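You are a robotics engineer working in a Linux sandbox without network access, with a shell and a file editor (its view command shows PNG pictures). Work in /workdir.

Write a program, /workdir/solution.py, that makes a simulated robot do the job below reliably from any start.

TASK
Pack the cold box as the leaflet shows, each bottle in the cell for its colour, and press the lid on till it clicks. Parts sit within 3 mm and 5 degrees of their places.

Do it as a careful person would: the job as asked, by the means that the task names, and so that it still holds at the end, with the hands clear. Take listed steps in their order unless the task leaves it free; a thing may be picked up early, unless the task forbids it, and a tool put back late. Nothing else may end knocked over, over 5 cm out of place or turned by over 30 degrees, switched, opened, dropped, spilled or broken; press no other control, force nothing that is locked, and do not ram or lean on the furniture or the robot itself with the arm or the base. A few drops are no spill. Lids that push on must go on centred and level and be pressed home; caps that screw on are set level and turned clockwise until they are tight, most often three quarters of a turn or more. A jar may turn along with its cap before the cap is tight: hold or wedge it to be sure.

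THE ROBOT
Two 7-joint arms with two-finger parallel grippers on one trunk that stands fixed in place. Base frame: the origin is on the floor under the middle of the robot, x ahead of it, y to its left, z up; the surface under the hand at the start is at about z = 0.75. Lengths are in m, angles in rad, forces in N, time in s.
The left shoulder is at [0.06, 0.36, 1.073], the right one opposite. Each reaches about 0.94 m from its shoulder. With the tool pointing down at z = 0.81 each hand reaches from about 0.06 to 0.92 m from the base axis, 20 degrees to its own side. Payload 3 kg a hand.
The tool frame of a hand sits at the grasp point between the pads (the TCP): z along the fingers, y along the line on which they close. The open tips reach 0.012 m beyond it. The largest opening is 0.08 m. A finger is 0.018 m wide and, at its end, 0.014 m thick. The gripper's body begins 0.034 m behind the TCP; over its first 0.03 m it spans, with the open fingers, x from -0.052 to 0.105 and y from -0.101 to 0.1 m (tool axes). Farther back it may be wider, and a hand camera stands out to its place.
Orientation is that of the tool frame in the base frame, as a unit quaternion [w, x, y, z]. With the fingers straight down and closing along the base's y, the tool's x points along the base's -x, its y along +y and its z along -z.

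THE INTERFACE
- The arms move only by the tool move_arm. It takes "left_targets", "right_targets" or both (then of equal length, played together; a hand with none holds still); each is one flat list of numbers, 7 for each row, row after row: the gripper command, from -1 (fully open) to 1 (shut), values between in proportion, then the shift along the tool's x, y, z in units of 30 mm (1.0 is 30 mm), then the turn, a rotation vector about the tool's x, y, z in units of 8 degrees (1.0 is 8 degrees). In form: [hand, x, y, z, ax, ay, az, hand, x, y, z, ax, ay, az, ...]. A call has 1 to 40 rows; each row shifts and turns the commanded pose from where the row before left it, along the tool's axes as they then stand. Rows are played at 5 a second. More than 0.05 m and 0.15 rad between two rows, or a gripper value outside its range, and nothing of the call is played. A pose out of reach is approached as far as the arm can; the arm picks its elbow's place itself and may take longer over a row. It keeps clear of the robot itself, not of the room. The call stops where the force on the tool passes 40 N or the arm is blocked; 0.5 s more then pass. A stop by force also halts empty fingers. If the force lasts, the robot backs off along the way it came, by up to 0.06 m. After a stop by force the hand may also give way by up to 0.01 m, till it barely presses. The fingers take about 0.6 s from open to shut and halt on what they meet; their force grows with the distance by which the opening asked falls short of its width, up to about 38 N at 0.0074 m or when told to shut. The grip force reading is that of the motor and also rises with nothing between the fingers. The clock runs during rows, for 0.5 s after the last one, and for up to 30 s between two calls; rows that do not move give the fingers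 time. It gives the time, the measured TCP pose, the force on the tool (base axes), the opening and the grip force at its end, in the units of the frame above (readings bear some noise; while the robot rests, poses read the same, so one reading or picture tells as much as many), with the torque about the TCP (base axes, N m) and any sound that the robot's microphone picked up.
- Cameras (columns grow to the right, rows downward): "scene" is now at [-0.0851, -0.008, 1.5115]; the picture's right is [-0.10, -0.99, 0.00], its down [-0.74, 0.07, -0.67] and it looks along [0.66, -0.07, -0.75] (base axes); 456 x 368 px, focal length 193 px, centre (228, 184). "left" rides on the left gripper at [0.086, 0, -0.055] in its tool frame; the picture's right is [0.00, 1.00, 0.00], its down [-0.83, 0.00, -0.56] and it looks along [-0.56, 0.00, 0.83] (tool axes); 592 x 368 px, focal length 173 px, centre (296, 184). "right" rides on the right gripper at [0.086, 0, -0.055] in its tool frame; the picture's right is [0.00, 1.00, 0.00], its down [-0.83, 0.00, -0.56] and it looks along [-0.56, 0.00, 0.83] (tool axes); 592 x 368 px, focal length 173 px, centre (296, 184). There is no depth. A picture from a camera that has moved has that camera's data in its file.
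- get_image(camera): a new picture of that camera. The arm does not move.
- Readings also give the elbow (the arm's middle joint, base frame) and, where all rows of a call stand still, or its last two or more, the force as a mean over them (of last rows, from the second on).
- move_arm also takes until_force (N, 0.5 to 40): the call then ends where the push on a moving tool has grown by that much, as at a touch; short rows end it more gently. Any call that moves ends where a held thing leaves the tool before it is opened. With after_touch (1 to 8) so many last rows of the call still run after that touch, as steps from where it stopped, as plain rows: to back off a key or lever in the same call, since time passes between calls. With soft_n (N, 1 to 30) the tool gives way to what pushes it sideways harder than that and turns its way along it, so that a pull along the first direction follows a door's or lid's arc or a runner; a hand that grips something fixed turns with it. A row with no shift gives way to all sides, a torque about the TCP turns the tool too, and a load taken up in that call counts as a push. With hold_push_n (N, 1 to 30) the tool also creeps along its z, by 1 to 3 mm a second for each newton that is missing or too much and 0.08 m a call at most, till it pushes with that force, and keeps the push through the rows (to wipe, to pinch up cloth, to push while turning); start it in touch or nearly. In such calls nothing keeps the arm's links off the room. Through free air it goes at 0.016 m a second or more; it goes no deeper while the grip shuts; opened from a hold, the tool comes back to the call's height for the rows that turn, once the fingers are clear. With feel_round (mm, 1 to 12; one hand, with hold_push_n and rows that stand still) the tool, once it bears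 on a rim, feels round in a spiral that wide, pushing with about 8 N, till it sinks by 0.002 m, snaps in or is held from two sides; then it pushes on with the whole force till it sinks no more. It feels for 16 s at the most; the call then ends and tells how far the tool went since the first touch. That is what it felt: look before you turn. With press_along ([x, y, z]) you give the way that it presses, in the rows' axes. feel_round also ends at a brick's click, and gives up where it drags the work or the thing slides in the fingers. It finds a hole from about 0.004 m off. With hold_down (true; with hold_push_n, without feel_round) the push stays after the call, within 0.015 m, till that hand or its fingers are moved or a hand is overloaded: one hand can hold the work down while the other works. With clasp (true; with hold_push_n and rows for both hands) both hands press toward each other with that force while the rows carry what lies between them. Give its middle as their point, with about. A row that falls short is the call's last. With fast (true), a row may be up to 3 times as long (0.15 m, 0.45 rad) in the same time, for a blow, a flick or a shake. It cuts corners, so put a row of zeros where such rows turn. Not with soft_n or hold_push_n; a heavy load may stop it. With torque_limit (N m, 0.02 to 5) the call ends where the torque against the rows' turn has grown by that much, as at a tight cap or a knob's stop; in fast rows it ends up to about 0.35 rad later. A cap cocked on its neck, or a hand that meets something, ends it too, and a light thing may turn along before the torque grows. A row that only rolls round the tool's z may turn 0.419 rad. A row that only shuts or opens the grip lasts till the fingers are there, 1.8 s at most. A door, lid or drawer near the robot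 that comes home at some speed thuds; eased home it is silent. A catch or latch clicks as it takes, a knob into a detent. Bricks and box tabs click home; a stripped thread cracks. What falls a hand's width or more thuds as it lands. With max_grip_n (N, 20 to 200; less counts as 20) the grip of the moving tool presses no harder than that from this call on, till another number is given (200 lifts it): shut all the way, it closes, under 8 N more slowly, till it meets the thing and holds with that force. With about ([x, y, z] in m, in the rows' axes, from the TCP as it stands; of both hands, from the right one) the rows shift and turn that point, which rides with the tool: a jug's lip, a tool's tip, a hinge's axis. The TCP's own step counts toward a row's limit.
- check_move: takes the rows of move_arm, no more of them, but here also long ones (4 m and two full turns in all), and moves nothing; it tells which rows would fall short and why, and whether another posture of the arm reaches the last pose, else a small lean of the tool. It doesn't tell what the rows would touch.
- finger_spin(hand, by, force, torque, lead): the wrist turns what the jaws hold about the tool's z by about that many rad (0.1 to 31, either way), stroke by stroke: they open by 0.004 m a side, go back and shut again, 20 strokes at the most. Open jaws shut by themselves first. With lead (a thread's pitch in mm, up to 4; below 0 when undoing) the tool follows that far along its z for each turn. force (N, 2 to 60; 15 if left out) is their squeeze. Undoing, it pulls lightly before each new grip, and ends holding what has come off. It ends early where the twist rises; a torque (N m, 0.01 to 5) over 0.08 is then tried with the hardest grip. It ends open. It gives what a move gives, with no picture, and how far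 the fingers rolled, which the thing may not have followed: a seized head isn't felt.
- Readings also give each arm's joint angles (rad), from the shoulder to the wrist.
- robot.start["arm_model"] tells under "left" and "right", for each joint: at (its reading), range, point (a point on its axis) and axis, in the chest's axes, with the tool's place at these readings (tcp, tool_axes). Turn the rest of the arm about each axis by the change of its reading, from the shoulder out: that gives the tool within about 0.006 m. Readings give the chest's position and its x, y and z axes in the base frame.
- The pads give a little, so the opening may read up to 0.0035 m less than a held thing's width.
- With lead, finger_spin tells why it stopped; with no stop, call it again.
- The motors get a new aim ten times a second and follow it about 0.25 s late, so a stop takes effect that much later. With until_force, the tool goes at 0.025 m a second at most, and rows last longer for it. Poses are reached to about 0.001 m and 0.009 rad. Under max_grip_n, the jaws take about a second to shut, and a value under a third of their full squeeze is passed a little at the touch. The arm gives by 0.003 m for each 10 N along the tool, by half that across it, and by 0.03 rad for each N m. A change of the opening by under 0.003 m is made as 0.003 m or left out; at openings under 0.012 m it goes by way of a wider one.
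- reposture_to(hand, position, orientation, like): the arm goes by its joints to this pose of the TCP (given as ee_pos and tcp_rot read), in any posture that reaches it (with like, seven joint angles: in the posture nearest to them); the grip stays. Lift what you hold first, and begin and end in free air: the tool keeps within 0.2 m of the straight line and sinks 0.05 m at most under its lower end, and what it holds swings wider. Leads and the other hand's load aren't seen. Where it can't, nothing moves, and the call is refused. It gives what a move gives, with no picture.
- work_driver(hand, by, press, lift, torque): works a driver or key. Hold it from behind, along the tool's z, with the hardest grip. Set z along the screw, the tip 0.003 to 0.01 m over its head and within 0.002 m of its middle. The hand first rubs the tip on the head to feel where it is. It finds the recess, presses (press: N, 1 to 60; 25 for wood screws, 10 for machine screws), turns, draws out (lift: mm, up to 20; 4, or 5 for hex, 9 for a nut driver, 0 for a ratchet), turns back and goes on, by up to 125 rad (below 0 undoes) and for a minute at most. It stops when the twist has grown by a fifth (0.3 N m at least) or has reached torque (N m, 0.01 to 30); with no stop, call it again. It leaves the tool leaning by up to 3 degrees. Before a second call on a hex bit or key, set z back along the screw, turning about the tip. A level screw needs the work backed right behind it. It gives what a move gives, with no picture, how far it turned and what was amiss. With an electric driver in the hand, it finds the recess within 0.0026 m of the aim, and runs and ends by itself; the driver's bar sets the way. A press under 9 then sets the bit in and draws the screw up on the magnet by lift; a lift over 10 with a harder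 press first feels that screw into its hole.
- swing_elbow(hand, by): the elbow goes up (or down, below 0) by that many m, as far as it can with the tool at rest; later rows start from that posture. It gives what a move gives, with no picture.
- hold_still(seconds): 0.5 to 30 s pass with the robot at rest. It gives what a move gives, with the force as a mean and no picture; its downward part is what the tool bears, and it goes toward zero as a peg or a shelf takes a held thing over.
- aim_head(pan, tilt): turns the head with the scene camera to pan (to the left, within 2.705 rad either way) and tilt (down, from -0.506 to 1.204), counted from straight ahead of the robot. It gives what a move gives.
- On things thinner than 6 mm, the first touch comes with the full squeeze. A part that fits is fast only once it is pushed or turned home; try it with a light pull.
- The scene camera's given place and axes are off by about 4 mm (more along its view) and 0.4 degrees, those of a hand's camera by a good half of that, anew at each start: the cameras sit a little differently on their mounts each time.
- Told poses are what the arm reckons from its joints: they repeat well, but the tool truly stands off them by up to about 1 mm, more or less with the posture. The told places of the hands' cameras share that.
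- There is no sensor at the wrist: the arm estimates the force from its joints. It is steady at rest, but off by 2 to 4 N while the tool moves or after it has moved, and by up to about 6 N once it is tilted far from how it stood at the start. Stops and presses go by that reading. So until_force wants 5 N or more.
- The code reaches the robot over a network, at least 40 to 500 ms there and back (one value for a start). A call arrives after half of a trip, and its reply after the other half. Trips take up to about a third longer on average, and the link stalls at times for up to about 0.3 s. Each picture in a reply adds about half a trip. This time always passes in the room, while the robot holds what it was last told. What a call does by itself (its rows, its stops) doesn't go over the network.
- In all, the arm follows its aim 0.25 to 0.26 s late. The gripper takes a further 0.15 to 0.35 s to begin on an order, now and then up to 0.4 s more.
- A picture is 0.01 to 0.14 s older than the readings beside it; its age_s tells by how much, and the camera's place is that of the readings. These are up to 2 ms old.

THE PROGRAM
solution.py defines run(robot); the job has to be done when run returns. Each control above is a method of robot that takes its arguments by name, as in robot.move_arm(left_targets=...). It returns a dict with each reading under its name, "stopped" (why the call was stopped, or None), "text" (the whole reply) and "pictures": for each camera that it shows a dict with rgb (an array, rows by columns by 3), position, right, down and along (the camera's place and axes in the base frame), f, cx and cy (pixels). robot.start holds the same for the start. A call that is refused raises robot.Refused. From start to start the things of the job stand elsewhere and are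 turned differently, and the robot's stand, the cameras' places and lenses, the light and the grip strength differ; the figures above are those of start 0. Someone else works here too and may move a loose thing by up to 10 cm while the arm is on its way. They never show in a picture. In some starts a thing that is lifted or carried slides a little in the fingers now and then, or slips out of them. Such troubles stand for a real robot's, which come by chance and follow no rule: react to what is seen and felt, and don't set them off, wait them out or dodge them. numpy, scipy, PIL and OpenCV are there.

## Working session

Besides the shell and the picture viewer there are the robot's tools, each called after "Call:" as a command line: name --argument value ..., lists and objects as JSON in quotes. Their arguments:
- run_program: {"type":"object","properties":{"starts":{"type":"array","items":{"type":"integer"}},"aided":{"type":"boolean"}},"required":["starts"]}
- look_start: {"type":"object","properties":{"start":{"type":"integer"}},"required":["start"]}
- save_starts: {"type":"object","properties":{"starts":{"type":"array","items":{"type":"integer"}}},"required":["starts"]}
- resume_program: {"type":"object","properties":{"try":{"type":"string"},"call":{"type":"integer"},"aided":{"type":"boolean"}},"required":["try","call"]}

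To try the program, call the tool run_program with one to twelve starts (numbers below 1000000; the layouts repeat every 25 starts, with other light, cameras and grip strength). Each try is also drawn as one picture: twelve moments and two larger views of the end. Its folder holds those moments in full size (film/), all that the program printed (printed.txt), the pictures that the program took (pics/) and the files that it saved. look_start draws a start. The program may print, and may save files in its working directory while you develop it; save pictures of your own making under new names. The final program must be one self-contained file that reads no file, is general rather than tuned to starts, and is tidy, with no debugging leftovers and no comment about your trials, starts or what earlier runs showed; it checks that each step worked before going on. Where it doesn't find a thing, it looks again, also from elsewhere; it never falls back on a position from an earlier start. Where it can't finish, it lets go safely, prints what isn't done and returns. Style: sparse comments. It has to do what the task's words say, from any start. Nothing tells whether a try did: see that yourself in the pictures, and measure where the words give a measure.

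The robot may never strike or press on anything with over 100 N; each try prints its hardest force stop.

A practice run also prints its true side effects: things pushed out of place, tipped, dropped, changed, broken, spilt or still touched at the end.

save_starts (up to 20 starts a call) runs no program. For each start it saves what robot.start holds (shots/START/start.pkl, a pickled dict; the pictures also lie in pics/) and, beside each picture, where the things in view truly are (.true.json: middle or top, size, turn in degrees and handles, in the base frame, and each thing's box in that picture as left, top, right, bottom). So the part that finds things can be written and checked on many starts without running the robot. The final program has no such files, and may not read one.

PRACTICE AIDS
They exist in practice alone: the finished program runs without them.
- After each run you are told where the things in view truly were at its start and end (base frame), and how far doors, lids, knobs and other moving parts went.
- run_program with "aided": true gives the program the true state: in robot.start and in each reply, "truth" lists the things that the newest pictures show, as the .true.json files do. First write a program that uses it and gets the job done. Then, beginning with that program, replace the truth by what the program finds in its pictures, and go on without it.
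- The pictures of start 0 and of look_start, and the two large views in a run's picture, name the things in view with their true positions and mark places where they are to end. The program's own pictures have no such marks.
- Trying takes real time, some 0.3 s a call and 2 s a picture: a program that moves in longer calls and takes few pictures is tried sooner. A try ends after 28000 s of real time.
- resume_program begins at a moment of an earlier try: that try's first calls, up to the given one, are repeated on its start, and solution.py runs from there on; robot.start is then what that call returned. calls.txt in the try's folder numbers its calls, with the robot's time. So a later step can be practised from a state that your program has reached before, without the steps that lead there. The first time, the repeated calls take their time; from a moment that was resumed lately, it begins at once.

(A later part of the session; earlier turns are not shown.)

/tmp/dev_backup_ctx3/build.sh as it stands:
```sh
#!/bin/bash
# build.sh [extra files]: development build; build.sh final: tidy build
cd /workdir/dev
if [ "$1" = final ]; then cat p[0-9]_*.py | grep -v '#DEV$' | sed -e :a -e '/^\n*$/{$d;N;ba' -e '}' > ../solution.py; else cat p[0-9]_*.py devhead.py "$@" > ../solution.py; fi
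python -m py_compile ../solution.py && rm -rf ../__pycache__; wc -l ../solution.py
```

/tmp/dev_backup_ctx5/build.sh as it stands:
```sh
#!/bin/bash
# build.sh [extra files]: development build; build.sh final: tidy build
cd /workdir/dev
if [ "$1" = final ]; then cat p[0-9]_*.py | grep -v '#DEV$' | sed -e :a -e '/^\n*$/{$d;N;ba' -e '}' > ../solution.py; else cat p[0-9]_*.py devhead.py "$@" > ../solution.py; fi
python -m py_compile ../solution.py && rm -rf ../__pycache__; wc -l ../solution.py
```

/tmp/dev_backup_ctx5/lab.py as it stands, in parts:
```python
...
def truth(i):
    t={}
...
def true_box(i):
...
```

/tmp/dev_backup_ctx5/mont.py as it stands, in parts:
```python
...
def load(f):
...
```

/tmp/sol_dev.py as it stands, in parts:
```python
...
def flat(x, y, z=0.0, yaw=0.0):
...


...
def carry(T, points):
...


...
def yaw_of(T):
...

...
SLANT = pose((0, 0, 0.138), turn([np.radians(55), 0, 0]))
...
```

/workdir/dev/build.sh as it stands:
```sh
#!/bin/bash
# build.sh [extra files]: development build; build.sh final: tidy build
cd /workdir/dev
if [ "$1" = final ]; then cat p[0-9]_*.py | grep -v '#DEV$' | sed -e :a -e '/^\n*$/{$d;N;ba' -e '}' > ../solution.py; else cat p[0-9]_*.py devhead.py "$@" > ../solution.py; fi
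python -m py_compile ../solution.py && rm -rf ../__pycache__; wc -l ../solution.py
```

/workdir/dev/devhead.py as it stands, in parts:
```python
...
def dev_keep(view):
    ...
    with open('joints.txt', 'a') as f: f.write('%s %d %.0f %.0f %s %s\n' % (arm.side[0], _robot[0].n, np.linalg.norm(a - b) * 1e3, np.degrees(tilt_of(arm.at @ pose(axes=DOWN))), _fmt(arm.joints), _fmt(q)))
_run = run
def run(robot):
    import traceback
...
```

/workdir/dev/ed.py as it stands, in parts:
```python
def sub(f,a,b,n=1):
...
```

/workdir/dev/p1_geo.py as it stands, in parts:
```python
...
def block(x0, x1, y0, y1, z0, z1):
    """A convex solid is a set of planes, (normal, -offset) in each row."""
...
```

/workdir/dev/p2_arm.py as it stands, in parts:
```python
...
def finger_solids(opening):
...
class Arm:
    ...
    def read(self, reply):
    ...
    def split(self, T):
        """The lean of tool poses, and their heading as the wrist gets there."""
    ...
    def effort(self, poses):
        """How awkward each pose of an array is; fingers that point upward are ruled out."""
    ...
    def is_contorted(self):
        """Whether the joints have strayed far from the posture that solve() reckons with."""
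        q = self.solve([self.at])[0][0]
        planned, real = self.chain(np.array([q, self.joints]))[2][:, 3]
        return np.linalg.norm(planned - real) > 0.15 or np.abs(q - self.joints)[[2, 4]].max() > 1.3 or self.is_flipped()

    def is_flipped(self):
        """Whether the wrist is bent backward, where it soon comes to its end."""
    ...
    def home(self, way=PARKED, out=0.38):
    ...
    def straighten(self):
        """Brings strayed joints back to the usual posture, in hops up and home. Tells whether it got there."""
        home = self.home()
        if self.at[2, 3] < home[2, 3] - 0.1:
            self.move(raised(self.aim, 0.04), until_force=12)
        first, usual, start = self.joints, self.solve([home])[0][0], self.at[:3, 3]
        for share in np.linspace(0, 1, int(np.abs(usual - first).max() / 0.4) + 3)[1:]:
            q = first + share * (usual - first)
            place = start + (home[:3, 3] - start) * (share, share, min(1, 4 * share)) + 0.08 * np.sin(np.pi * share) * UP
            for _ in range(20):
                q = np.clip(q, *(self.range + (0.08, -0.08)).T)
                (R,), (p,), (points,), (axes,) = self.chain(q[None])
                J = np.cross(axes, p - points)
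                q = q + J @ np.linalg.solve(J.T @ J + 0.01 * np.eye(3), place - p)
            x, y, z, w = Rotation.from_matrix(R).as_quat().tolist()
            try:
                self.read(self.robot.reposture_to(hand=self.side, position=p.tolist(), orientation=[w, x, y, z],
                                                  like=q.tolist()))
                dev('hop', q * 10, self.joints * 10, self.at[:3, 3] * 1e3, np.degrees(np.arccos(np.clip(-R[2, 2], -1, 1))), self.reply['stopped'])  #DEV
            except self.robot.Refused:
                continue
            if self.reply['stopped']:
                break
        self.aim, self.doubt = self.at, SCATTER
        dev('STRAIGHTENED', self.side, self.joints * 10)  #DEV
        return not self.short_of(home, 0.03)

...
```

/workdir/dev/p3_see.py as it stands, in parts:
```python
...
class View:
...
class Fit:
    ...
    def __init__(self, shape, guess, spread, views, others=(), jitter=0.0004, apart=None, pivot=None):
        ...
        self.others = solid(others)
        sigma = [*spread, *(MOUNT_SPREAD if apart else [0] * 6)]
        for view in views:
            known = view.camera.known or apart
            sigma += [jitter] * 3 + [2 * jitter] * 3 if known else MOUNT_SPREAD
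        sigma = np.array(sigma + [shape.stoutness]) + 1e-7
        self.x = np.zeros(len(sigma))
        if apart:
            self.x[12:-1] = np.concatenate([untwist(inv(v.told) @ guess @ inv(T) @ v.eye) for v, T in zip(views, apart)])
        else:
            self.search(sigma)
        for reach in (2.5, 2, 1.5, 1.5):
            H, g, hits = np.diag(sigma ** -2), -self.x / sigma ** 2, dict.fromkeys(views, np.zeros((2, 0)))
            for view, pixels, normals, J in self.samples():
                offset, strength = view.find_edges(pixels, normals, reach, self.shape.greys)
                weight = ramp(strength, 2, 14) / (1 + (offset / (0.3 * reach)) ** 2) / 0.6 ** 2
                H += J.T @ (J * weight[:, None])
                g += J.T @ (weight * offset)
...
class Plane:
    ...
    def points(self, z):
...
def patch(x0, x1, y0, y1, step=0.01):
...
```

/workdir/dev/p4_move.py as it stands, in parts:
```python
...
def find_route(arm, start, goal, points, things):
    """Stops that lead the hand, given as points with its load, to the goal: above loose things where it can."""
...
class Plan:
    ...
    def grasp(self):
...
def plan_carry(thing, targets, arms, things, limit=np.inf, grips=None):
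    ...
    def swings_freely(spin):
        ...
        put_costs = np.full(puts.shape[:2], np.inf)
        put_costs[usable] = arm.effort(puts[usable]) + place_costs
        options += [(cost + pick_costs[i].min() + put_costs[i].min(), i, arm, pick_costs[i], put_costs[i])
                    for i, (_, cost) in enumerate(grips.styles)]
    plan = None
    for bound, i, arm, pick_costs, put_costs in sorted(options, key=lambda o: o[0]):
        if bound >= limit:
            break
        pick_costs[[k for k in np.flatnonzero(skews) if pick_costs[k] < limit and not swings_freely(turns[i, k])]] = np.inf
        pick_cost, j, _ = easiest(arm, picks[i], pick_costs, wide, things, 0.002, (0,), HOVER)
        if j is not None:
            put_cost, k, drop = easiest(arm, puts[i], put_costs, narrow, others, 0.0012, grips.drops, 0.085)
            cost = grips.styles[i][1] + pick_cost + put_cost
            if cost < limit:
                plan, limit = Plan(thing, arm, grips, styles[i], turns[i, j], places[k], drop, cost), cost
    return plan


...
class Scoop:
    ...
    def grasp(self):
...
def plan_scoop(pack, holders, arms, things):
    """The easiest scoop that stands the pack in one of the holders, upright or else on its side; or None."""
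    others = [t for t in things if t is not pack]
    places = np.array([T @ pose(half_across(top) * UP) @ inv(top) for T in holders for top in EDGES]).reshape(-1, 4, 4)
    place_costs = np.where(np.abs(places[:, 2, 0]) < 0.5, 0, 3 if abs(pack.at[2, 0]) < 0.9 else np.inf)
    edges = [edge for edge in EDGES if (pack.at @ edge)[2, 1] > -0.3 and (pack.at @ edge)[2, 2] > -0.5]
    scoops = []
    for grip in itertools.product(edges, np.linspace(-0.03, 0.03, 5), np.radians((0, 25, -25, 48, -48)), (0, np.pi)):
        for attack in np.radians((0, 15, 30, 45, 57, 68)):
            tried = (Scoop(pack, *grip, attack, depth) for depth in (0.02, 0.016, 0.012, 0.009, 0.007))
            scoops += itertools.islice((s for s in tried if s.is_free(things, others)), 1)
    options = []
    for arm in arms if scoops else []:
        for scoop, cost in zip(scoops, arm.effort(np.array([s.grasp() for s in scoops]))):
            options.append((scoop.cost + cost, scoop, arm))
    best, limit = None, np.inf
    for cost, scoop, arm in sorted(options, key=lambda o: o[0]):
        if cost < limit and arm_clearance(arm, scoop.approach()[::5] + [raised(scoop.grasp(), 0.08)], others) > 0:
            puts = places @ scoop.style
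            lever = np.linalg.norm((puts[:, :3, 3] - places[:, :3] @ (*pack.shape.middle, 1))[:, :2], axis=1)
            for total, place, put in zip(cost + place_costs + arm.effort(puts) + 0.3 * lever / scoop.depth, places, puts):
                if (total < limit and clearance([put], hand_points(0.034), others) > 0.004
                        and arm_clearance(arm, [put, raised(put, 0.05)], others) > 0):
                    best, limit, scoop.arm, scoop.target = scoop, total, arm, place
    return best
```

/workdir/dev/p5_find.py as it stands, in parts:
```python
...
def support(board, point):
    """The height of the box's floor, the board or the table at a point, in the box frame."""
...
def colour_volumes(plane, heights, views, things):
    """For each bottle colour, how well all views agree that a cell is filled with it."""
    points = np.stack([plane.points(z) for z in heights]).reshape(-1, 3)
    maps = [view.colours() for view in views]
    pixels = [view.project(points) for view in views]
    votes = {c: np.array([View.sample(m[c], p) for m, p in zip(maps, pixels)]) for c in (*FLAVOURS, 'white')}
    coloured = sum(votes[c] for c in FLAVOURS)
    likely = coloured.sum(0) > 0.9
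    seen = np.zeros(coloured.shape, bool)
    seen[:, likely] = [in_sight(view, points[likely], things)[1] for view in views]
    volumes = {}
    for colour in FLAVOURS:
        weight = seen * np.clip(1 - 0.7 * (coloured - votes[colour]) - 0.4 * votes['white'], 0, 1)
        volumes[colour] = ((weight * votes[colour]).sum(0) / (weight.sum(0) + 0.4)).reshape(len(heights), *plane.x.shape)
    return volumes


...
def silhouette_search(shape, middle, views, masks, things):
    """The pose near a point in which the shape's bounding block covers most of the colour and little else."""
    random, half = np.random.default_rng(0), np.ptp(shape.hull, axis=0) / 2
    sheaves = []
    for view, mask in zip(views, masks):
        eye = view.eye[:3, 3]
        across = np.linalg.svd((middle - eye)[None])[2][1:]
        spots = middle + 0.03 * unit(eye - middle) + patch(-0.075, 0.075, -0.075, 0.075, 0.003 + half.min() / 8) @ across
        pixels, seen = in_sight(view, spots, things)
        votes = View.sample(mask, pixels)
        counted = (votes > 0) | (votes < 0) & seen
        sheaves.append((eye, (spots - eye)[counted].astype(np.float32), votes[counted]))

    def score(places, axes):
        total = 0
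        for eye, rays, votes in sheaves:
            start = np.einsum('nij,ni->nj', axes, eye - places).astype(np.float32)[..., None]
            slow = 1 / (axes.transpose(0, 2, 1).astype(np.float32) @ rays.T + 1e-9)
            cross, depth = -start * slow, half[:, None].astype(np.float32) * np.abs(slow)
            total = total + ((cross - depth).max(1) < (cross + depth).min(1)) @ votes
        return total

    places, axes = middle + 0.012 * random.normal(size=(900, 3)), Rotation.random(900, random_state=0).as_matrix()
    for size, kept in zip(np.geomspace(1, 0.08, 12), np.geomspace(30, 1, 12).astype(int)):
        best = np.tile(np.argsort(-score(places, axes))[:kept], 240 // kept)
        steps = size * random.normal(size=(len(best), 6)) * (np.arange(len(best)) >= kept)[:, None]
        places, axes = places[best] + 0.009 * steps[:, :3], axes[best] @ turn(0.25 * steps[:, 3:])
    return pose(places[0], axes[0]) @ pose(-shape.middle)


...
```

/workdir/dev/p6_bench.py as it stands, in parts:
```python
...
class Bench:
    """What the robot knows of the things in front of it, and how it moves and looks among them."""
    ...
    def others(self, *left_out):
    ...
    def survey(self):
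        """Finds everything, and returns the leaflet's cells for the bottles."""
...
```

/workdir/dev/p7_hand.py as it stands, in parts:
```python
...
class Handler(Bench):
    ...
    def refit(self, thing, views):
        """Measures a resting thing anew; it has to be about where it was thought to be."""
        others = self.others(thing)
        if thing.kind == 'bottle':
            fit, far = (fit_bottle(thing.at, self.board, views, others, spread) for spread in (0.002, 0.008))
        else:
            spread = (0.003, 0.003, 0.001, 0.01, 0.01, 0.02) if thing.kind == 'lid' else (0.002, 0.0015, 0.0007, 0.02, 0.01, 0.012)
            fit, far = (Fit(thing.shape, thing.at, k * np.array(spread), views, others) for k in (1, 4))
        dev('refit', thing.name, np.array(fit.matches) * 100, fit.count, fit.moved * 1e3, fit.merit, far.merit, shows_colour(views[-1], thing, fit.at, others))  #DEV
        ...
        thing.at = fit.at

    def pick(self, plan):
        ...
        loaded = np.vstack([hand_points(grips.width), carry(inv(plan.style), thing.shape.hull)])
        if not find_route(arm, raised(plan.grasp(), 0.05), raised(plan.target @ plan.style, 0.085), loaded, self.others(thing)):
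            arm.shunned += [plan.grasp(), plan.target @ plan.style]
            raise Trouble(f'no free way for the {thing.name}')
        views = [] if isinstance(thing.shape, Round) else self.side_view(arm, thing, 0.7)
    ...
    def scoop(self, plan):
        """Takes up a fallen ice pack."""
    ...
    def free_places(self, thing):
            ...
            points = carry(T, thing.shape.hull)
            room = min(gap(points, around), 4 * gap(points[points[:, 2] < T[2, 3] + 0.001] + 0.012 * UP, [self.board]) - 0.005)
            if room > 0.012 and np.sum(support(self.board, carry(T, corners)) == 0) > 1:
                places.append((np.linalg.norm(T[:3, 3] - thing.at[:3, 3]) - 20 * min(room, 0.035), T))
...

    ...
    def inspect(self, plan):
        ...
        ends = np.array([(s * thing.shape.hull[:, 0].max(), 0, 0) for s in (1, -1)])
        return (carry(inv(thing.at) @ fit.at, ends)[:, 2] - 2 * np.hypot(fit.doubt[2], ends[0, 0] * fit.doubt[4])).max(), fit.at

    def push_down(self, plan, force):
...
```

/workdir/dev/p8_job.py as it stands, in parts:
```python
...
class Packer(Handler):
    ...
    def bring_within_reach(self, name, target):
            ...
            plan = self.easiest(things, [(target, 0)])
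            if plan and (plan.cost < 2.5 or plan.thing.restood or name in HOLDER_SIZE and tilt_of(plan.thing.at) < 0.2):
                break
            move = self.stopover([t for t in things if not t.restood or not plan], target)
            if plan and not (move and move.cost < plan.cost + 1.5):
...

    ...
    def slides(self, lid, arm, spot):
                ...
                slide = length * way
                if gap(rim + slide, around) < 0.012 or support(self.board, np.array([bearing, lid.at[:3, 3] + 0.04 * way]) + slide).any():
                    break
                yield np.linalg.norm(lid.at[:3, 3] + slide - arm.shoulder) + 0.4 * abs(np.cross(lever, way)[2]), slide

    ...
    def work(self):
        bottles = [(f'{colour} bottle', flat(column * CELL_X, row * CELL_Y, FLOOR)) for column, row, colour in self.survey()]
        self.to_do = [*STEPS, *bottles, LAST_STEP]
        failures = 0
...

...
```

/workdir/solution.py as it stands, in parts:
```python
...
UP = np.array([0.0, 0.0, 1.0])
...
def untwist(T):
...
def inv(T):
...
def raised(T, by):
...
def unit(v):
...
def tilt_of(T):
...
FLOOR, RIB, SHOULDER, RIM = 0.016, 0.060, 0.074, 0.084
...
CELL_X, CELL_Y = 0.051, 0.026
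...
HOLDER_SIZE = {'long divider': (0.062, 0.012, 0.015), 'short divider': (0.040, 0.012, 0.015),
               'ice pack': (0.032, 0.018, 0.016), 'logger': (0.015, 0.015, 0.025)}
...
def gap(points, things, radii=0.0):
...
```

```bash
cd /workdir; ls runs/051_start15/pics | head; ls runs/051_start15/pics | wc -l; cat runs/051_start15/pics/$(ls runs/051_start15/pics | grep json | tail -1); grep -n 'read\|PLAN' runs/051_start15/log.txt | cut -c1-150; head -5 runs/051_start15/calls.txt; cat dev/mv.py; cat dev/meas.py | head -40
```

```text
000_left.json
000_left.png
000_right.json
000_right.png
000_scene.json
000_scene.png
004_right.json
004_right.png
006_right.json
006_right.png
168
{"position": [0.6263, 0.1497, 1.0219], "right": [0.7026, 0.7116, 0.0024], "down": [0.4919, -0.4882, 0.721], "along": [0.5142, -0.5053, -0.693], "f": 172.9, "cx": 296.0, "cy": 184.0, "age_s": 0.073}7: 30.9 #17 v7 read [-1.0 5.0] [9.3 9.3 9.5]
8: 30.9 #17 v7 read [0.0 4.0] [9.4 9.3 8.6]
19: 54.1 #28 v12 PLAN long divider left [0.0 0.0 55.0] lean 0 skew 180 drop 0.028 cost 0.448 from [-30.0 -124.0 0.0] tilt 0.0385 to [-0.2 1.4 16.1]
26:102.9 #50 v18 PLAN short divider left [0.0 0.0 55.0] lean 0 skew 180 drop 0.019 cost 0.333 from [-95.0 -180.0 0.0] tilt 0.0385 to [-25.3 1.7 16.2]
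33:162.7 #75 v24 PLAN short divider right [0.0 0.0 52.0] lean -10 skew 180 drop 0.019 cost 0.415 from [35.0 -180.0 0.0] tilt 0.0385 to [24.0 1.6 16.2]
40:231.3 #101 v30 PLAN ice pack left [0.0 0.0 79.5] lean 0 skew 0 drop 0.006 cost 0.683 from [235.0 -147.0 0.0] tilt 0.0385 to [-107.0 -0.3 15.9]
47:288.1 #123 v35 PLAN ice pack left [0.0 0.0 79.5] lean 0 skew 0 drop 0.006 cost 0.472 from [315.0 -147.0 0.0] tilt 0.0385 to [107.3 0.5 16.4]
54:336.0 #144 v40 PLAN logger right [3.0 0.0 85.0] lean 0 skew 180 drop 0 cost 0.402 from [145.0 -137.0 0.0] tilt 0.0385 to [85.5 -25.8 15.8]
61:379.0 #162 v44 PLAN pink bottle left [0.0 0.0 86.5] lean 12 skew 90 drop 0 cost 0.118 from [276.0 41.7 -0.2] tilt 0.4 to [-50.6 25.3 16.3]
69:414.5 #179 v49 PLAN yellow bottle left [0.0 0.0 86.5] lean 0 skew 90 drop 0 cost 0.0146 from [271.0 -47.8 0.0] tilt 0.41 to [-0.9 26.6 16.2]
76:442.6 #194 v53 PLAN green bottle right [0.0 0.0 86.5] lean 0 skew 180 drop 0 cost 6.71e-05 from [157.2 -188.7 0.1] tilt 0.131 to [49.8 26.7 16.3]
83:477.4 #210 v57 PLAN yellow bottle left [0.0 0.0 86.5] lean 0 skew 90 drop 0 cost 0.000506 from [200.7 41.5 -0.4] tilt 0.254 to [-50.9 -26.4 16.4]
91:515.6 #228 v62 PLAN green bottle left [0.0 0.0 86.5] lean 12 skew 75 drop 0 cost 0.242 from [465.0 65.1 -9.5] tilt 0.219 to [-0.6 -24.9 16.0]
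105:588.2 #256 v68 PLAN pink bottle left [0.0 0.0 86.5] lean 0 skew 90 drop 0 cost 0.00758 from [280.0 -55.0 0.0] tilt 0.0385 to [49.9 -24.6 16.3]
112:619.1 #271 v72 PLAN lid left [0.0 0.0 68.0] lean 20 skew 0 drop 0 cost 0.935 from [-292.0 -59.7 0.9] tilt 0.329 to [-0.9 1.2 73.9]
1 3.9 s move_arm
2 7.6 s move_arm
3 8.0 s get_image
4 10.5 s move_arm
5 10.8 s get_image
import sys,pickle,cv2,numpy as np,glob
run,s,cols=sys.argv[1],float(sys.argv[2]),int(sys.argv[3])
d=glob.glob('/workdir/runs/'+run)[0]
fs=[d+'/v%03d.pkl'%int(k) for k in sys.argv[4:]] or sorted(glob.glob(d+'/v*.pkl'))
ims=[]
for f in fs:
    i=np.ascontiguousarray(pickle.load(open(f,'rb'))['picture']['rgb'][::-1,::-1,::-1]); i=cv2.resize(i,None,fx=s,fy=s,interpolation=cv2.INTER_CUBIC if s>1 else cv2.INTER_AREA)
    cv2.putText(i,f[-7:-4],(3,14),0,.5,(0,0,255),1); ims.append(i)
while len(ims)%cols: ims.append(ims[0]*0)
cv2.imwrite('/workdir/v/a.png',np.vstack([np.hstack(ims[i:i+cols]) for i in range(0,len(ims),cols)]))
from util import *
def boxsegs(x0,x1,y0,y1,z0,z1,which='tvb'):
    c=[(x0,y0),(x1,y0),(x1,y1),(x0,y1)]; s=[]
    for i in range(4):
        a,b=c[i],c[(i+1)%4]
        if 't' in which: s.append([(*a,z1),(*b,z1)])
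        if 'b' in which: s.append([(*a,z0),(*b,z0)])
        if 'v' in which: s.append([(*a,z0),(*a,z1)])
    return s
def circ(x,y,z,r,n=24):
    t=np.linspace(0,2*np.pi,n+1); r=r*1.004; P=np.c_[x+r*np.cos(t),y+r*np.sin(t),z+0*t]; return [[P[i],P[i+1]] for i in range(n)]
def hidden(c,P,boxes,m=0.0004):
    h=np.zeros(len(P),bool); d=P-c; d[np.abs(d)<1e-9]=1e-9
    for b in boxes:
        b=np.array(b).reshape(3,2); t0=(b[:,0]+m-c)/d; t1=(b[:,1]-m-c)/d
        lo=np.minimum(t0,t1).max(1); hi=np.maximum(t0,t1).min(1); h|=(lo<hi)&(lo<1)&(hi>0)
    return h
def handmask(p):
    m=np.zeros(p['rgb'].shape[:2],np.uint8); m[316:]=1
    w=p.get('open',.08)/2
    for s in (1,-1):
        for (y0,y1,z0,z1) in [(w-.002,w+.016,-.012,.013),(w,w+.028,-.04,-.008)]:
            P=np.array([[x,s*y,z] for x in(-.012,.012) for y in (y0,y1) for z in (z0,z1)])-[.086,0,-.055]
            z=P@[-.5624,0,.8268]; q=np.c_[296+p['f']*P[:,1]/z,184+p['f']*(P@[-.8268,0,-.5624])/z]
            cv2.fillConvexPoly(m,cv2.convexHull(q.round().astype(np.int32)),1)
    return cv2.dilate(m,np.ones((9,9)))
def cam(p,e):
    R=np.c_[p['right'],p['down'],p['along']]; u,_,v=np.linalg.svd(R); R=u@v
    return p['position']+R@e[:3], R@Rot.from_rotvec(e[3:6]).as_matrix()
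def pr(p,c,R,X):
    d=(X-c)@R; return np.c_[p['cx']+p['f']*d[:,0]/d[:,2],p['cy']+p['f']*d[:,1]/d[:,2]],d[:,2]
def measure(p,q,n,r):
    s=np.arange(-r-1.5,r+1.51,.5); t=np.c_[-n[:,1],n[:,0]]; prof=0
    for k in(-1.5,0,1.5):
        g=(q[:,None]+s[None,:,None]*n[:,None]+k*t[:,None]-.5).astype(np.float32)
        prof=prof+cv2.remap(p['im'],g[...,0],g[...,1],cv2.INTER_CUBIC)/3
    g=np.linalg.norm(prof[:,2:]-prof[:,:-2],axis=2); s=s[1:-1]
    pk=(g[:,1:-1]>=g[:,:-2])&(g[:,1:-1]>g[:,2:]); sc=pk*np.sqrt(g[:,1:-1])*np.exp(-.5*(s[1:-1]/(.7*r))**2)
    i=sc.argmax(1)+1; k=np.arange(len(q)); a,b,c=g[k,i-1],g[k,i],g[k,i+1]
    return s[i]+.25*(a-c)/np.minimum(a-2*b+c,-1e-6), b*(sc.max(1)>0)
```

```bash
cd /workdir/dev; cat > chk.py <<'EOF'
"""check sheet: leaflet steps beside the packed box (rectified, box frame)"""
from lab import *
rows=[]
for d in sorted(glob.glob('/workdir/runs/'+sys.argv[1]), key=lambda s:(s.split('_start')[0],int(s.split('start')[1]))):
    n=int(d.split('start')[1]); B=true_box(n); T=truth(n)
    lf=[x for x in T if 'leaflet' in x['name']]
    P=[]
    for j in sorted(glob.glob(d+'/pics/*.json'), key=lambda s:int(s.split('/')[-1].split('_')[0])):
        if 'scene' in j or 'true' in j: continue
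        p=json.load(open(j)); p['file']=j[:-5]+'.png'; P.append(p)
    def rect(p,pts):
        R=np.c_[p['right'],p['down'],p['along']]; q=(pts-p['position'])@R
        u=(p['cx']+p['f']*q[...,0]/np.maximum(q[...,2],.01)-.5).astype(np.float32); v=(p['cy']+p['f']*q[...,1]/np.maximum(q[...,2],.01)-.5).astype(np.float32)
        return cv2.remap(cv2.imread(p['file']),u,v,cv2.INTER_CUBIC)
    c=np.array(lf[0]['centre']) if lf else carry(B,(.35,.25,.12))
    L=flat(c[0],c[1],.75,yaw_of(B))@SLANT
    p=min(P[2:22],key=lambda p:np.linalg.norm(np.array(p['position'])+.2*np.array(p['along'])-c)+.5*np.linalg.norm(np.array(p['position'])-c))
    x,y=np.meshgrid(np.arange(-.12,.12,.0008),np.arange(.045,-.075,-.0008)); a=rect(p,carry(L,np.stack([x,y,0*x],-1)))
    x,y=np.meshgrid(np.arange(-.15,.15,.001),np.arange(.075,-.075,-.001)); pts=carry(B,np.stack([x,y,0*x+.108],-1))
    def score(im):
        h=cv2.cvtColor(im,cv2.COLOR_BGR2HSV); s=[h[int(75-r*26)-6:int(75-r*26)+6,int(150+k*51)-6:int(150+k*51)+6,1].mean() for r in(1,-1) for k in(-1,0,1)]
        return min(s)+.1*np.mean(s)
    b=max((rect(p,pts) for p in P[-30:]),key=score)
    im=np.hstack([a[:150,:300],b[:150,:300]]); cv2.putText(im,str(n),(3,16),0,.6,(0,0,255),2); rows.append(np.pad(im,((0,4),(0,10),(0,0))))
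while len(rows)%2: rows.append(rows[0]*0)
cv2.imwrite('/workdir/v/a.png',np.vstack([np.hstack(rows[i:i+2]) for i in range(0,len(rows),2)]))
EOF
python chk.py '051*'
```

```text
(no output)
```

View /workdir/v/a.png

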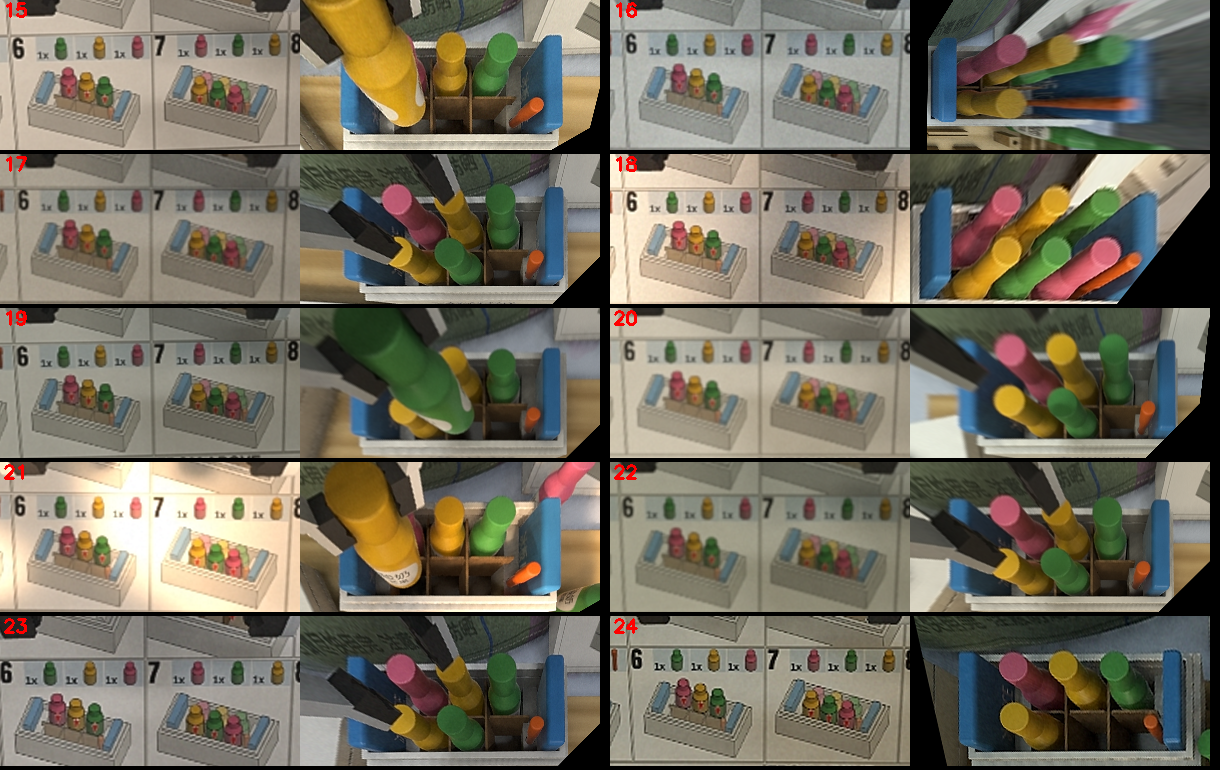

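```bash
cd /workdir/dev; python - <<'EOF'
s=open('chk.py').read()
s=s.replace("    b=max((rect(p,pts) for p in P[-30:]),key=score)\n","    ims=[rect(p,pts) for p in P[-40:]]; good=[i for i in ims if score(i)>85]; b=good[-1] if good else max(ims,key=score)\n")
open('chk.py','w').write(s)
EOF
python chk.py '051*'; python - <<'EOF'
import json
for x in json.load(open('/workdir/shots/0/pics/000_scene.true.json'))['things']: print(x)
print({k:v for k,v in json.load(open('/workdir/shots/0/pics/000_scene.true.json')).items() if k!='things'})
EOF
```

```text
{'name': 'long divider', 'centre': [0.672, 0.148, 0.787], 'size': [0.166, 0.003, 0.056], 'yaw': -135.0, 'tilt': 0, 'foot_top_z': [0.759, 0.815], 'box': [175, 161, 198, 182]}
{'name': 'short divider', 'centre': [0.679, 0.233, 0.787], 'size': [0.099, 0.003, 0.056], 'yaw': -135.0, 'tilt': 0, 'foot_top_z': [0.759, 0.815], 'box': [163, 164, 177, 180]}
{'name': 'short divider', 'centre': [0.587, 0.142, 0.787], 'size': [0.099, 0.003, 0.056], 'yaw': -135.0, 'tilt': 0, 'foot_top_z': [0.759, 0.815], 'box': [179, 175, 194, 191]}
{'name': 'ice pack', 'centre': [0.469, -0.023, 0.802], 'size': [0.02, 0.098, 0.086], 'yaw': -135.0, 'tilt': 0, 'foot_top_z': [0.759, 0.845], 'box': [212, 185, 229, 210]}
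{'name': 'ice pack', 'centre': [0.412, -0.08, 0.802], 'size': [0.02, 0.098, 0.086], 'yaw': -135.0, 'tilt': 0, 'foot_top_z': [0.759, 0.845], 'box': [226, 193, 242, 219]}
{'name': 'pink yoghurt bottle', 'centre': [0.531, -0.285, 0.805], 'size': [0.043, 0.043, 0.092], 'yaw': 46.0, 'tilt': 0, 'foot_top_z': [0.759, 0.851], 'box': [267, 174, 277, 191]}
{'name': 'yellow yoghurt bottle', 'centre': [0.392, -0.272, 0.771], 'size': [0.043, 0.043, 0.092], 'yaw': -47.0, 'tilt': 90, 'foot_top_z': [0.742, 0.8], 'box': [265, 201, 287, 218]}
{'name': 'green yoghurt bottle', 'centre': [0.621, -0.109, 0.805], 'size': [0.043, 0.043, 0.092], 'yaw': -3.0, 'tilt': 0, 'foot_top_z': [0.759, 0.851], 'box': [231, 164, 239, 181]}
{'name': 'yellow yoghurt bottle', 'centre': [0.62, -0.269, 0.796], 'size': [0.043, 0.043, 0.092], 'yaw': -132.0, 'tilt': 43, 'foot_top_z': [0.746, 0.847], 'box': [258, 162, 272, 180]}
{'name': 'green yoghurt bottle', 'centre': [0.417, -0.336, 0.796], 'size': [0.043, 0.043, 0.092], 'yaw': 30.0, 'tilt': 0, 'foot_top_z': [0.75, 0.842], 'box': [283, 192, 295, 210]}
{'name': 'pink yoghurt bottle', 'centre': [0.518, -0.129, 0.805], 'size': [0.043, 0.043, 0.092], 'yaw': -135.0, 'tilt': 0, 'foot_top_z': [0.759, 0.851], 'box': [237, 178, 246, 196]}
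{'name': 'temperature logger', 'centre': [0.54, 0.033, 0.803], 'size': [0.015, 0.015, 0.088], 'yaw': -135.0, 'tilt': 0, 'foot_top_z': [0.759, 0.847]}
{'name': 'cold box lid', 'centre': [0.953, 0.33, 0.795], 'size': [0.268, 0.133, 0.072], 'yaw': 4.0, 'tilt': 0, 'foot_top_z': [0.759, 0.831], 'box': [144, 127, 171, 161]}
{'name': 'cold box leaflet', 'centre': [0.659, -0.373, 0.883], 'size': [0.42, 0.193, 0.265], 'yaw': -135.0, 'tilt': 0, 'foot_top_z': [0.75, 1.015], 'box': [241, 123, 343, 200]}
{'name': 'cold box', 'centre': [0.739, 0.039, 0.801], 'size': [0.268, 0.133, 0.084], 'yaw': -135.0, 'tilt': 0, 'foot_top_z': [0.759, 0.843], 'box': [180, 140, 232, 183]}
{'name': 'packing board', 'centre': [0.695, 0.083, 0.767], 'size': [0.78, 0.296, 0.034], 'yaw': -135.0, 'tilt': 0, 'foot_top_z': [0.75, 0.784], 'box': [136, 135, 272, 231]}
{'time_s': 0.0}
```

View /workdir/v/a.png

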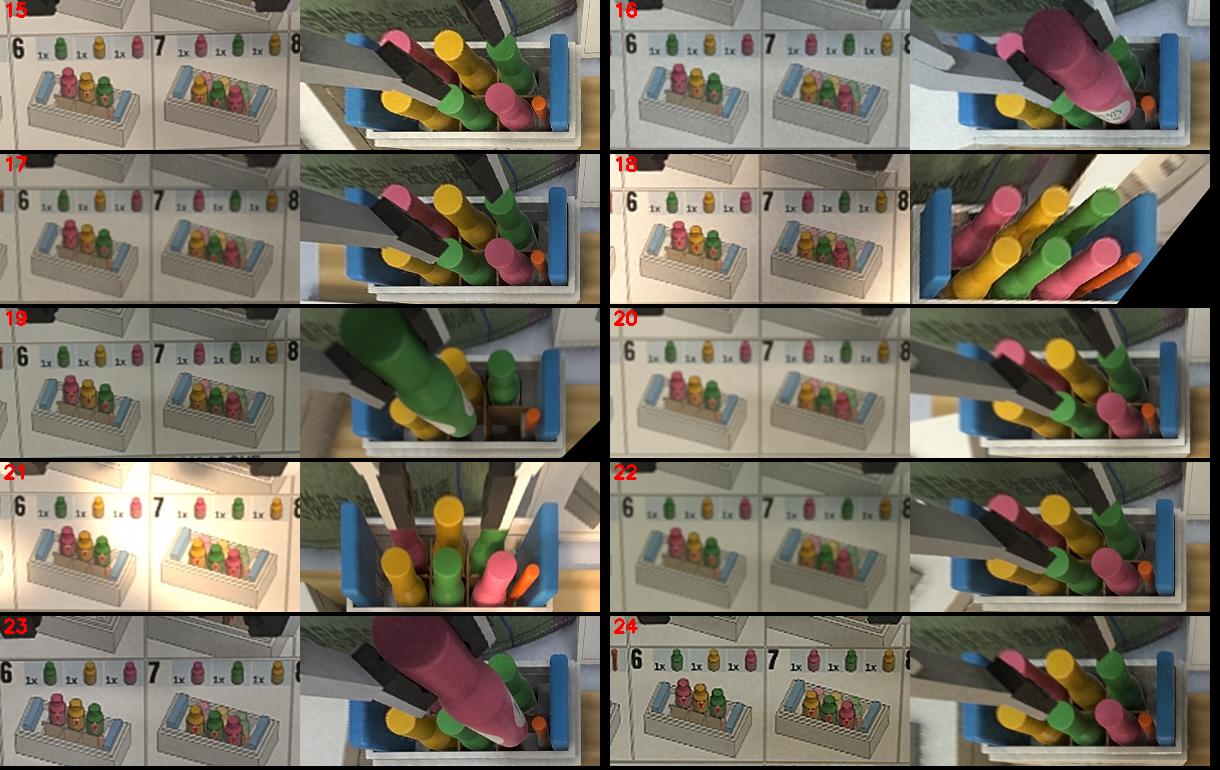

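View /workdir/start0/pics/000_scene.png

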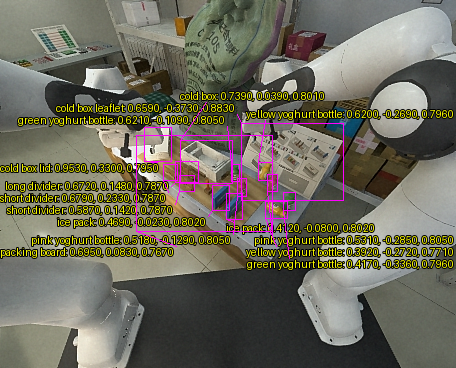

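```bash
cd /workdir/dev; cat ed.py; tail -c 200 p4_move.py | cat -A | tail -4; tail -c 200 p5_find.py | cat -A | tail -3;  tail -c 200 p3_see.py | cat -A | tail -3; head -3 p5_find.py p4_move.py; sed -n 76,84p p6_bench.py; awk 'length>120' ../solution.py | wc -l; awk 'length>120 {print FILENAME": "FNR": "length}' ../solution.py; python -m pyflakes ../solution.py 2>&1 | head
```

```text
def sub(f,a,b,n=1):
    s=open(f).read(); assert s.count(a)==n,(f,a,s.count(a)); open(f,'w').write(s.replace(a,b))
                        and arm_clearance(arm, [put, raised(put, 0.05)], others) > 0):$
                    best, limit, scoop.arm, scoop.target = scoop, total, arm, place$
    return best$
$
        fit.at = fit.at @ EDGES[4] @ inv(EDGES[0])$
    return fit$
$
    return plane.peaks(scores, yaws, table + BOARD_THICK, 3, 0.03)$
$
$
==> p5_find.py <==
# ---------------------------------------------------------------- finding things

def in_sight(view, points, things):

==> p4_move.py <==
# ---------------------------------------------------------------- getting about

SIGHT = np.arccos(EYE[2, 2])
        raise Trouble(f'the {arm.side} hand does not get out of the way')

    def snap(self, arm):
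        view = View(self.robot.get_image(camera=arm.side)['pictures'][arm.side], arm.camera, arm.opening)
        dev_keep(view)  #DEV
        return view

    def look(self, arm, point, distance, heading, slant):
        """A list with a view of the point, or an empty one where the arm has no way to look there."""
13
../solution.py: 497: 121
../solution.py: 746: 121
../solution.py: 1052: 123
../solution.py: 1120: 122
../solution.py: 1294: 121
../solution.py: 1374: 121
../solution.py: 1715: 131
../solution.py: 1729: 128
../solution.py: 1825: 127
../solution.py: 1938: 128
../solution.py: 1983: 121
../solution.py: 2072: 138
../solution.py: 2112: 125
python3.13: No module named pyflakes
```

```bash
cd /workdir/dev; python - <<'EOF'
from ed import sub
for f in ('p4_move.py','p5_find.py'):
    s=open(f).read().rstrip('\n'); open(f,'w').write(s+'\n\n\n')
sub('p6_bench.py',"""        view = View(self.robot.get_image(camera=arm.side)['pictures'][arm.side], arm.camera, arm.opening)
        dev_keep(view)  #DEV
        return view
""","""        return View(self.robot.get_image(camera=arm.side)['pictures'][arm.side], arm.camera, arm.opening)
""")
sub('devhead.py',"_run = run\n","""_snap = Bench.snap
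def _snap2(self, arm):
    view = _snap(self, arm); dev_keep(view); return view
Bench.snap = _snap2
_run = run
""")
sub('p2_arm.py',"""        return np.linalg.norm(planned - real) > 0.15 or np.abs(q - self.joints)[[2, 4]].max() > 1.3 or self.is_flipped()""","""        twisted = np.abs(q - self.joints)[[2, 4]].max() > 1.3
        return np.linalg.norm(planned - real) > 0.15 or twisted or self.is_flipped()""")
sub('p2_arm.py',"""            place = start + (home[:3, 3] - start) * (share, share, min(1, 4 * share)) + 0.08 * np.sin(np.pi * share) * UP
""","""            arch = 0.08 * np.sin(np.pi * share) * UP
            place = start + (home[:3, 3] - start) * (share, share, min(1, 4 * share)) + arch
""")
sub('p3_see.py',"""            self.x[12:-1] = np.concatenate([untwist(inv(v.told) @ guess @ inv(T) @ v.eye) for v, T in zip(views, apart)])
""","""            self.x[12:-1] = np.ravel([untwist(inv(v.told) @ guess @ inv(T) @ v.eye) for v, T in zip(views, apart)])
""")
sub('p4_move.py',"""        pick_costs[[k for k in np.flatnonzero(skews) if pick_costs[k] < limit and not swings_freely(turns[i, k])]] = np.inf
""","""        for k in np.flatnonzero(skews):
            if pick_costs[k] < limit and not swings_freely(turns[i, k]):
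                pick_costs[k] = np.inf
""")
sub('p4_move.py',"""            for total, place, put in zip(cost + place_costs + arm.effort(puts) + 0.3 * lever / scoop.depth, places, puts):
""","""            totals = cost + place_costs + arm.effort(puts) + 0.3 * lever / scoop.depth
            for total, place, put in zip(totals, places, puts):
""")
sub('p5_find.py',"""        volumes[colour] = ((weight * votes[colour]).sum(0) / (weight.sum(0) + 0.4)).reshape(len(heights), *plane.x.shape)
""","""        volumes[colour] = ((weight * votes[colour]).sum(0) / (weight.sum(0) + 0.4)).reshape(-1, *plane.x.shape)
""")
sub('p5_find.py',"""        spots = middle + 0.03 * unit(eye - middle) + patch(-0.075, 0.075, -0.075, 0.075, 0.003 + half.min() / 8) @ across
""","""        grid = patch(-0.075, 0.075, -0.075, 0.075, 0.003 + half.min() / 8)
        spots = middle + 0.03 * unit(eye - middle) + grid @ across
""")
sub('p7_hand.py',"""            spread = (0.003, 0.003, 0.001, 0.01, 0.01, 0.02) if thing.kind == 'lid' else (0.002, 0.0015, 0.0007, 0.02, 0.01, 0.012)
""","""            spread = ((0.003, 0.003, 0.001, 0.01, 0.01, 0.02) if thing.kind == 'lid'
                      else (0.002, 0.0015, 0.0007, 0.02, 0.01, 0.012))
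""")
sub('p7_hand.py',"""        if not find_route(arm, raised(plan.grasp(), 0.05), raised(plan.target @ plan.style, 0.085), loaded, self.others(thing)):
            arm.shunned += [plan.grasp(), plan.target @ plan.style]
""","""        take, put = plan.grasp(), plan.target @ plan.style
        if not find_route(arm, raised(take, 0.05), raised(put, 0.085), loaded, self.others(thing)):
            arm.shunned += [take, put]
""")
sub('p7_hand.py',"""            room = min(gap(points, around), 4 * gap(points[points[:, 2] < T[2, 3] + 0.001] + 0.012 * UP, [self.board]) - 0.005)
""","""            foot = points[points[:, 2] < T[2, 3] + 0.001]
            room = min(gap(points, around), 4 * gap(foot + 0.012 * UP, [self.board]) - 0.005)
""")
sub('p7_hand.py',"""        return (carry(inv(thing.at) @ fit.at, ends)[:, 2] - 2 * np.hypot(fit.doubt[2], ends[0, 0] * fit.doubt[4])).max(), fit.at
""","""        doubt = np.hypot(fit.doubt[2], ends[0, 0] * fit.doubt[4])
        return carry(inv(thing.at) @ fit.at, ends)[:, 2].max() - 2 * doubt, fit.at
""")
sub('p8_job.py',"""            if plan and (plan.cost < 2.5 or plan.thing.restood or name in HOLDER_SIZE and tilt_of(plan.thing.at) < 0.2):
                break
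""","""            in_holder = plan and name in HOLDER_SIZE and tilt_of(plan.thing.at) < 0.2
            if plan and (plan.cost < 2.5 or plan.thing.restood or in_holder):
                break
""")
sub('p8_job.py',"""                if gap(rim + slide, around) < 0.012 or support(self.board, np.array([bearing, lid.at[:3, 3] + 0.04 * way]) + slide).any():
                    break
""","""                leaves_board = support(self.board, np.array([bearing, lid.at[:3, 3] + 0.04 * way]) + slide).any()
                if leaves_board or gap(rim + slide, around) < 0.012:
                    break
""")
sub('p8_job.py',"""        bottles = [(f'{colour} bottle', flat(column * CELL_X, row * CELL_Y, FLOOR)) for column, row, colour in self.survey()]
""","""        cells = self.survey()
        bottles = [(f'{colour} bottle', flat(column * CELL_X, row * CELL_Y, FLOOR)) for column, row, colour in cells]
""")
EOF
./build.sh final; awk 'length>120 {print FILENAME": "FNR": "length}' ../solution.py
python - <<'EOF'
import ast,collections,re
src=open('/workdir/solution.py').read(); t=ast.parse(src)
names=collections.Counter(re.findall(r'[A-Za-z_]\w*',src))
defs=set()
for n in ast.walk(t):
    if isinstance(n,(ast.FunctionDef,ast.ClassDef)): defs.add(n.name)
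    if isinstance(n,ast.Name) and isinstance(n.ctx,ast.Store): defs.add(n.id)
    if isinstance(n,ast.Attribute) and isinstance(n.ctx,ast.Store): defs.add(n.attr)
print([d for d in defs if names[d]<2])
for f in ast.walk(t):
    if isinstance(f,ast.FunctionDef):
        st={n.id for n in ast.walk(f) if isinstance(n,ast.Name) and isinstance(n.ctx,ast.Store)}|{a.arg for a in f.args.args}
        ld={n.id for n in ast.walk(f) if isinstance(n,ast.Name) and isinstance(n.ctx,ast.Load)}
        u=st-ld-{'_','self'}
        if u: print(f.name,u)
at_st={n.attr for n in ast.walk(t) if isinstance(n,ast.Attribute) and isinstance(n.ctx,ast.Store)}
at_ld={n.attr for n in ast.walk(t) if isinstance(n,ast.Attribute) and isinstance(n.ctx,ast.Load)}
print(at_st-at_ld)
EOF
./build.sh
```

```text
2163 ../solution.py
../solution.py: 1994: 121
['finger_solids']
edges {'eye'}
{'force', 'profile'}
2293 ../solution.py
```

```bash
cd /workdir/dev; ./build.sh final; sed -n 1994p ../solution.py; grep -n 'finger_solids' *.py | cut -c1-100; grep -n '\.force\|\.profile' p*.py | grep -v '#DEV'; grep -n 'Round(\|class Round' -A4 p1_geo.py | head -30
```

```text
2163 ../solution.py
                    stops.append((T, onward.cost + 2 * np.linalg.norm(T[:3, 3] - thing.at[:3, 3]) if onward else np.inf))
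p2_arm.py:25:def finger_solids(opening):
p1_geo.py:168:        self.profile, self.creases = profile, creases
p2_arm.py:57:        self.force = np.array(reply[self.side + '_ft_force'])
163:class Round(Shape):
164-    """A body of revolution, given as (radius, height) pairs from the foot up."""
165-
166-    def __init__(self, profile, creases):
167-        self.sections = [(*a, *b) for a, b in zip(profile, profile[1:]) if b[1] > a[1]]
--
227:class Rounded(Shape):
228-    """A shape with a bar on it whose edges are rounded, so that only its silhouette is sharp."""
229-
230-    def __init__(self, half, foot, rounding, lines=(), solids=(), hull=()):
231-        x, y, z = half
--
299:    'logger': Round([(0.0056, 0), (0.0056, 0.061), (0.0073, 0.064), (0.0073, 0.088)], [(0.0073, 0.0876)]),
300:    'bottle': Round([(0.0185, 0), (0.0212, 0.003), (0.0212, 0.060), (0.0147, 0.073), (0.0147, 0.092)],
301-                    [(0.0185, 0), (0.0213, 0.060), (0.0147, 0.0733), (0.0147, 0.092)]),
302-}
303-SHAPES['ice pack'].greys, SHAPES['ice pack'].fewest = 0.1, 12
304-SHAPES['bottle'].greys = SHAPES['logger'].greys = 0.3
```

```bash
cd /workdir/dev; python - <<'EOF'
from ed import sub
sub('p2_arm.py','''def finger_solids(opening):
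    w = opening / 2
    return np.array([block(-0.0105, 0.0105, s * (w + y0), s * (w + y1), z0, z1) for s in (1, -1)
                     for y0, y1, z0, z1 in ((0, 0.015, -0.012, 0.012), (0.005, 0.027, -0.04, -0.008))])


''','')
sub('p1_geo.py',"self.profile, self.creases = profile, creases","self.creases = creases")
sub('p2_arm.py',"        self.force = np.array(reply[self.side + '_ft_force'])\n","        self.force = np.array(reply[self.side + '_ft_force'])  #DEV\n")
sub('p8_job.py',"""                    stops.append((T, onward.cost + 2 * np.linalg.norm(T[:3, 3] - thing.at[:3, 3]) if onward else np.inf))
""","""                    detour = np.linalg.norm(T[:3, 3] - thing.at[:3, 3])
                    stops.append((T, onward.cost + 2 * detour if onward else np.inf))
""")
EOF
./build.sh
```

```text
2288 ../solution.py
```

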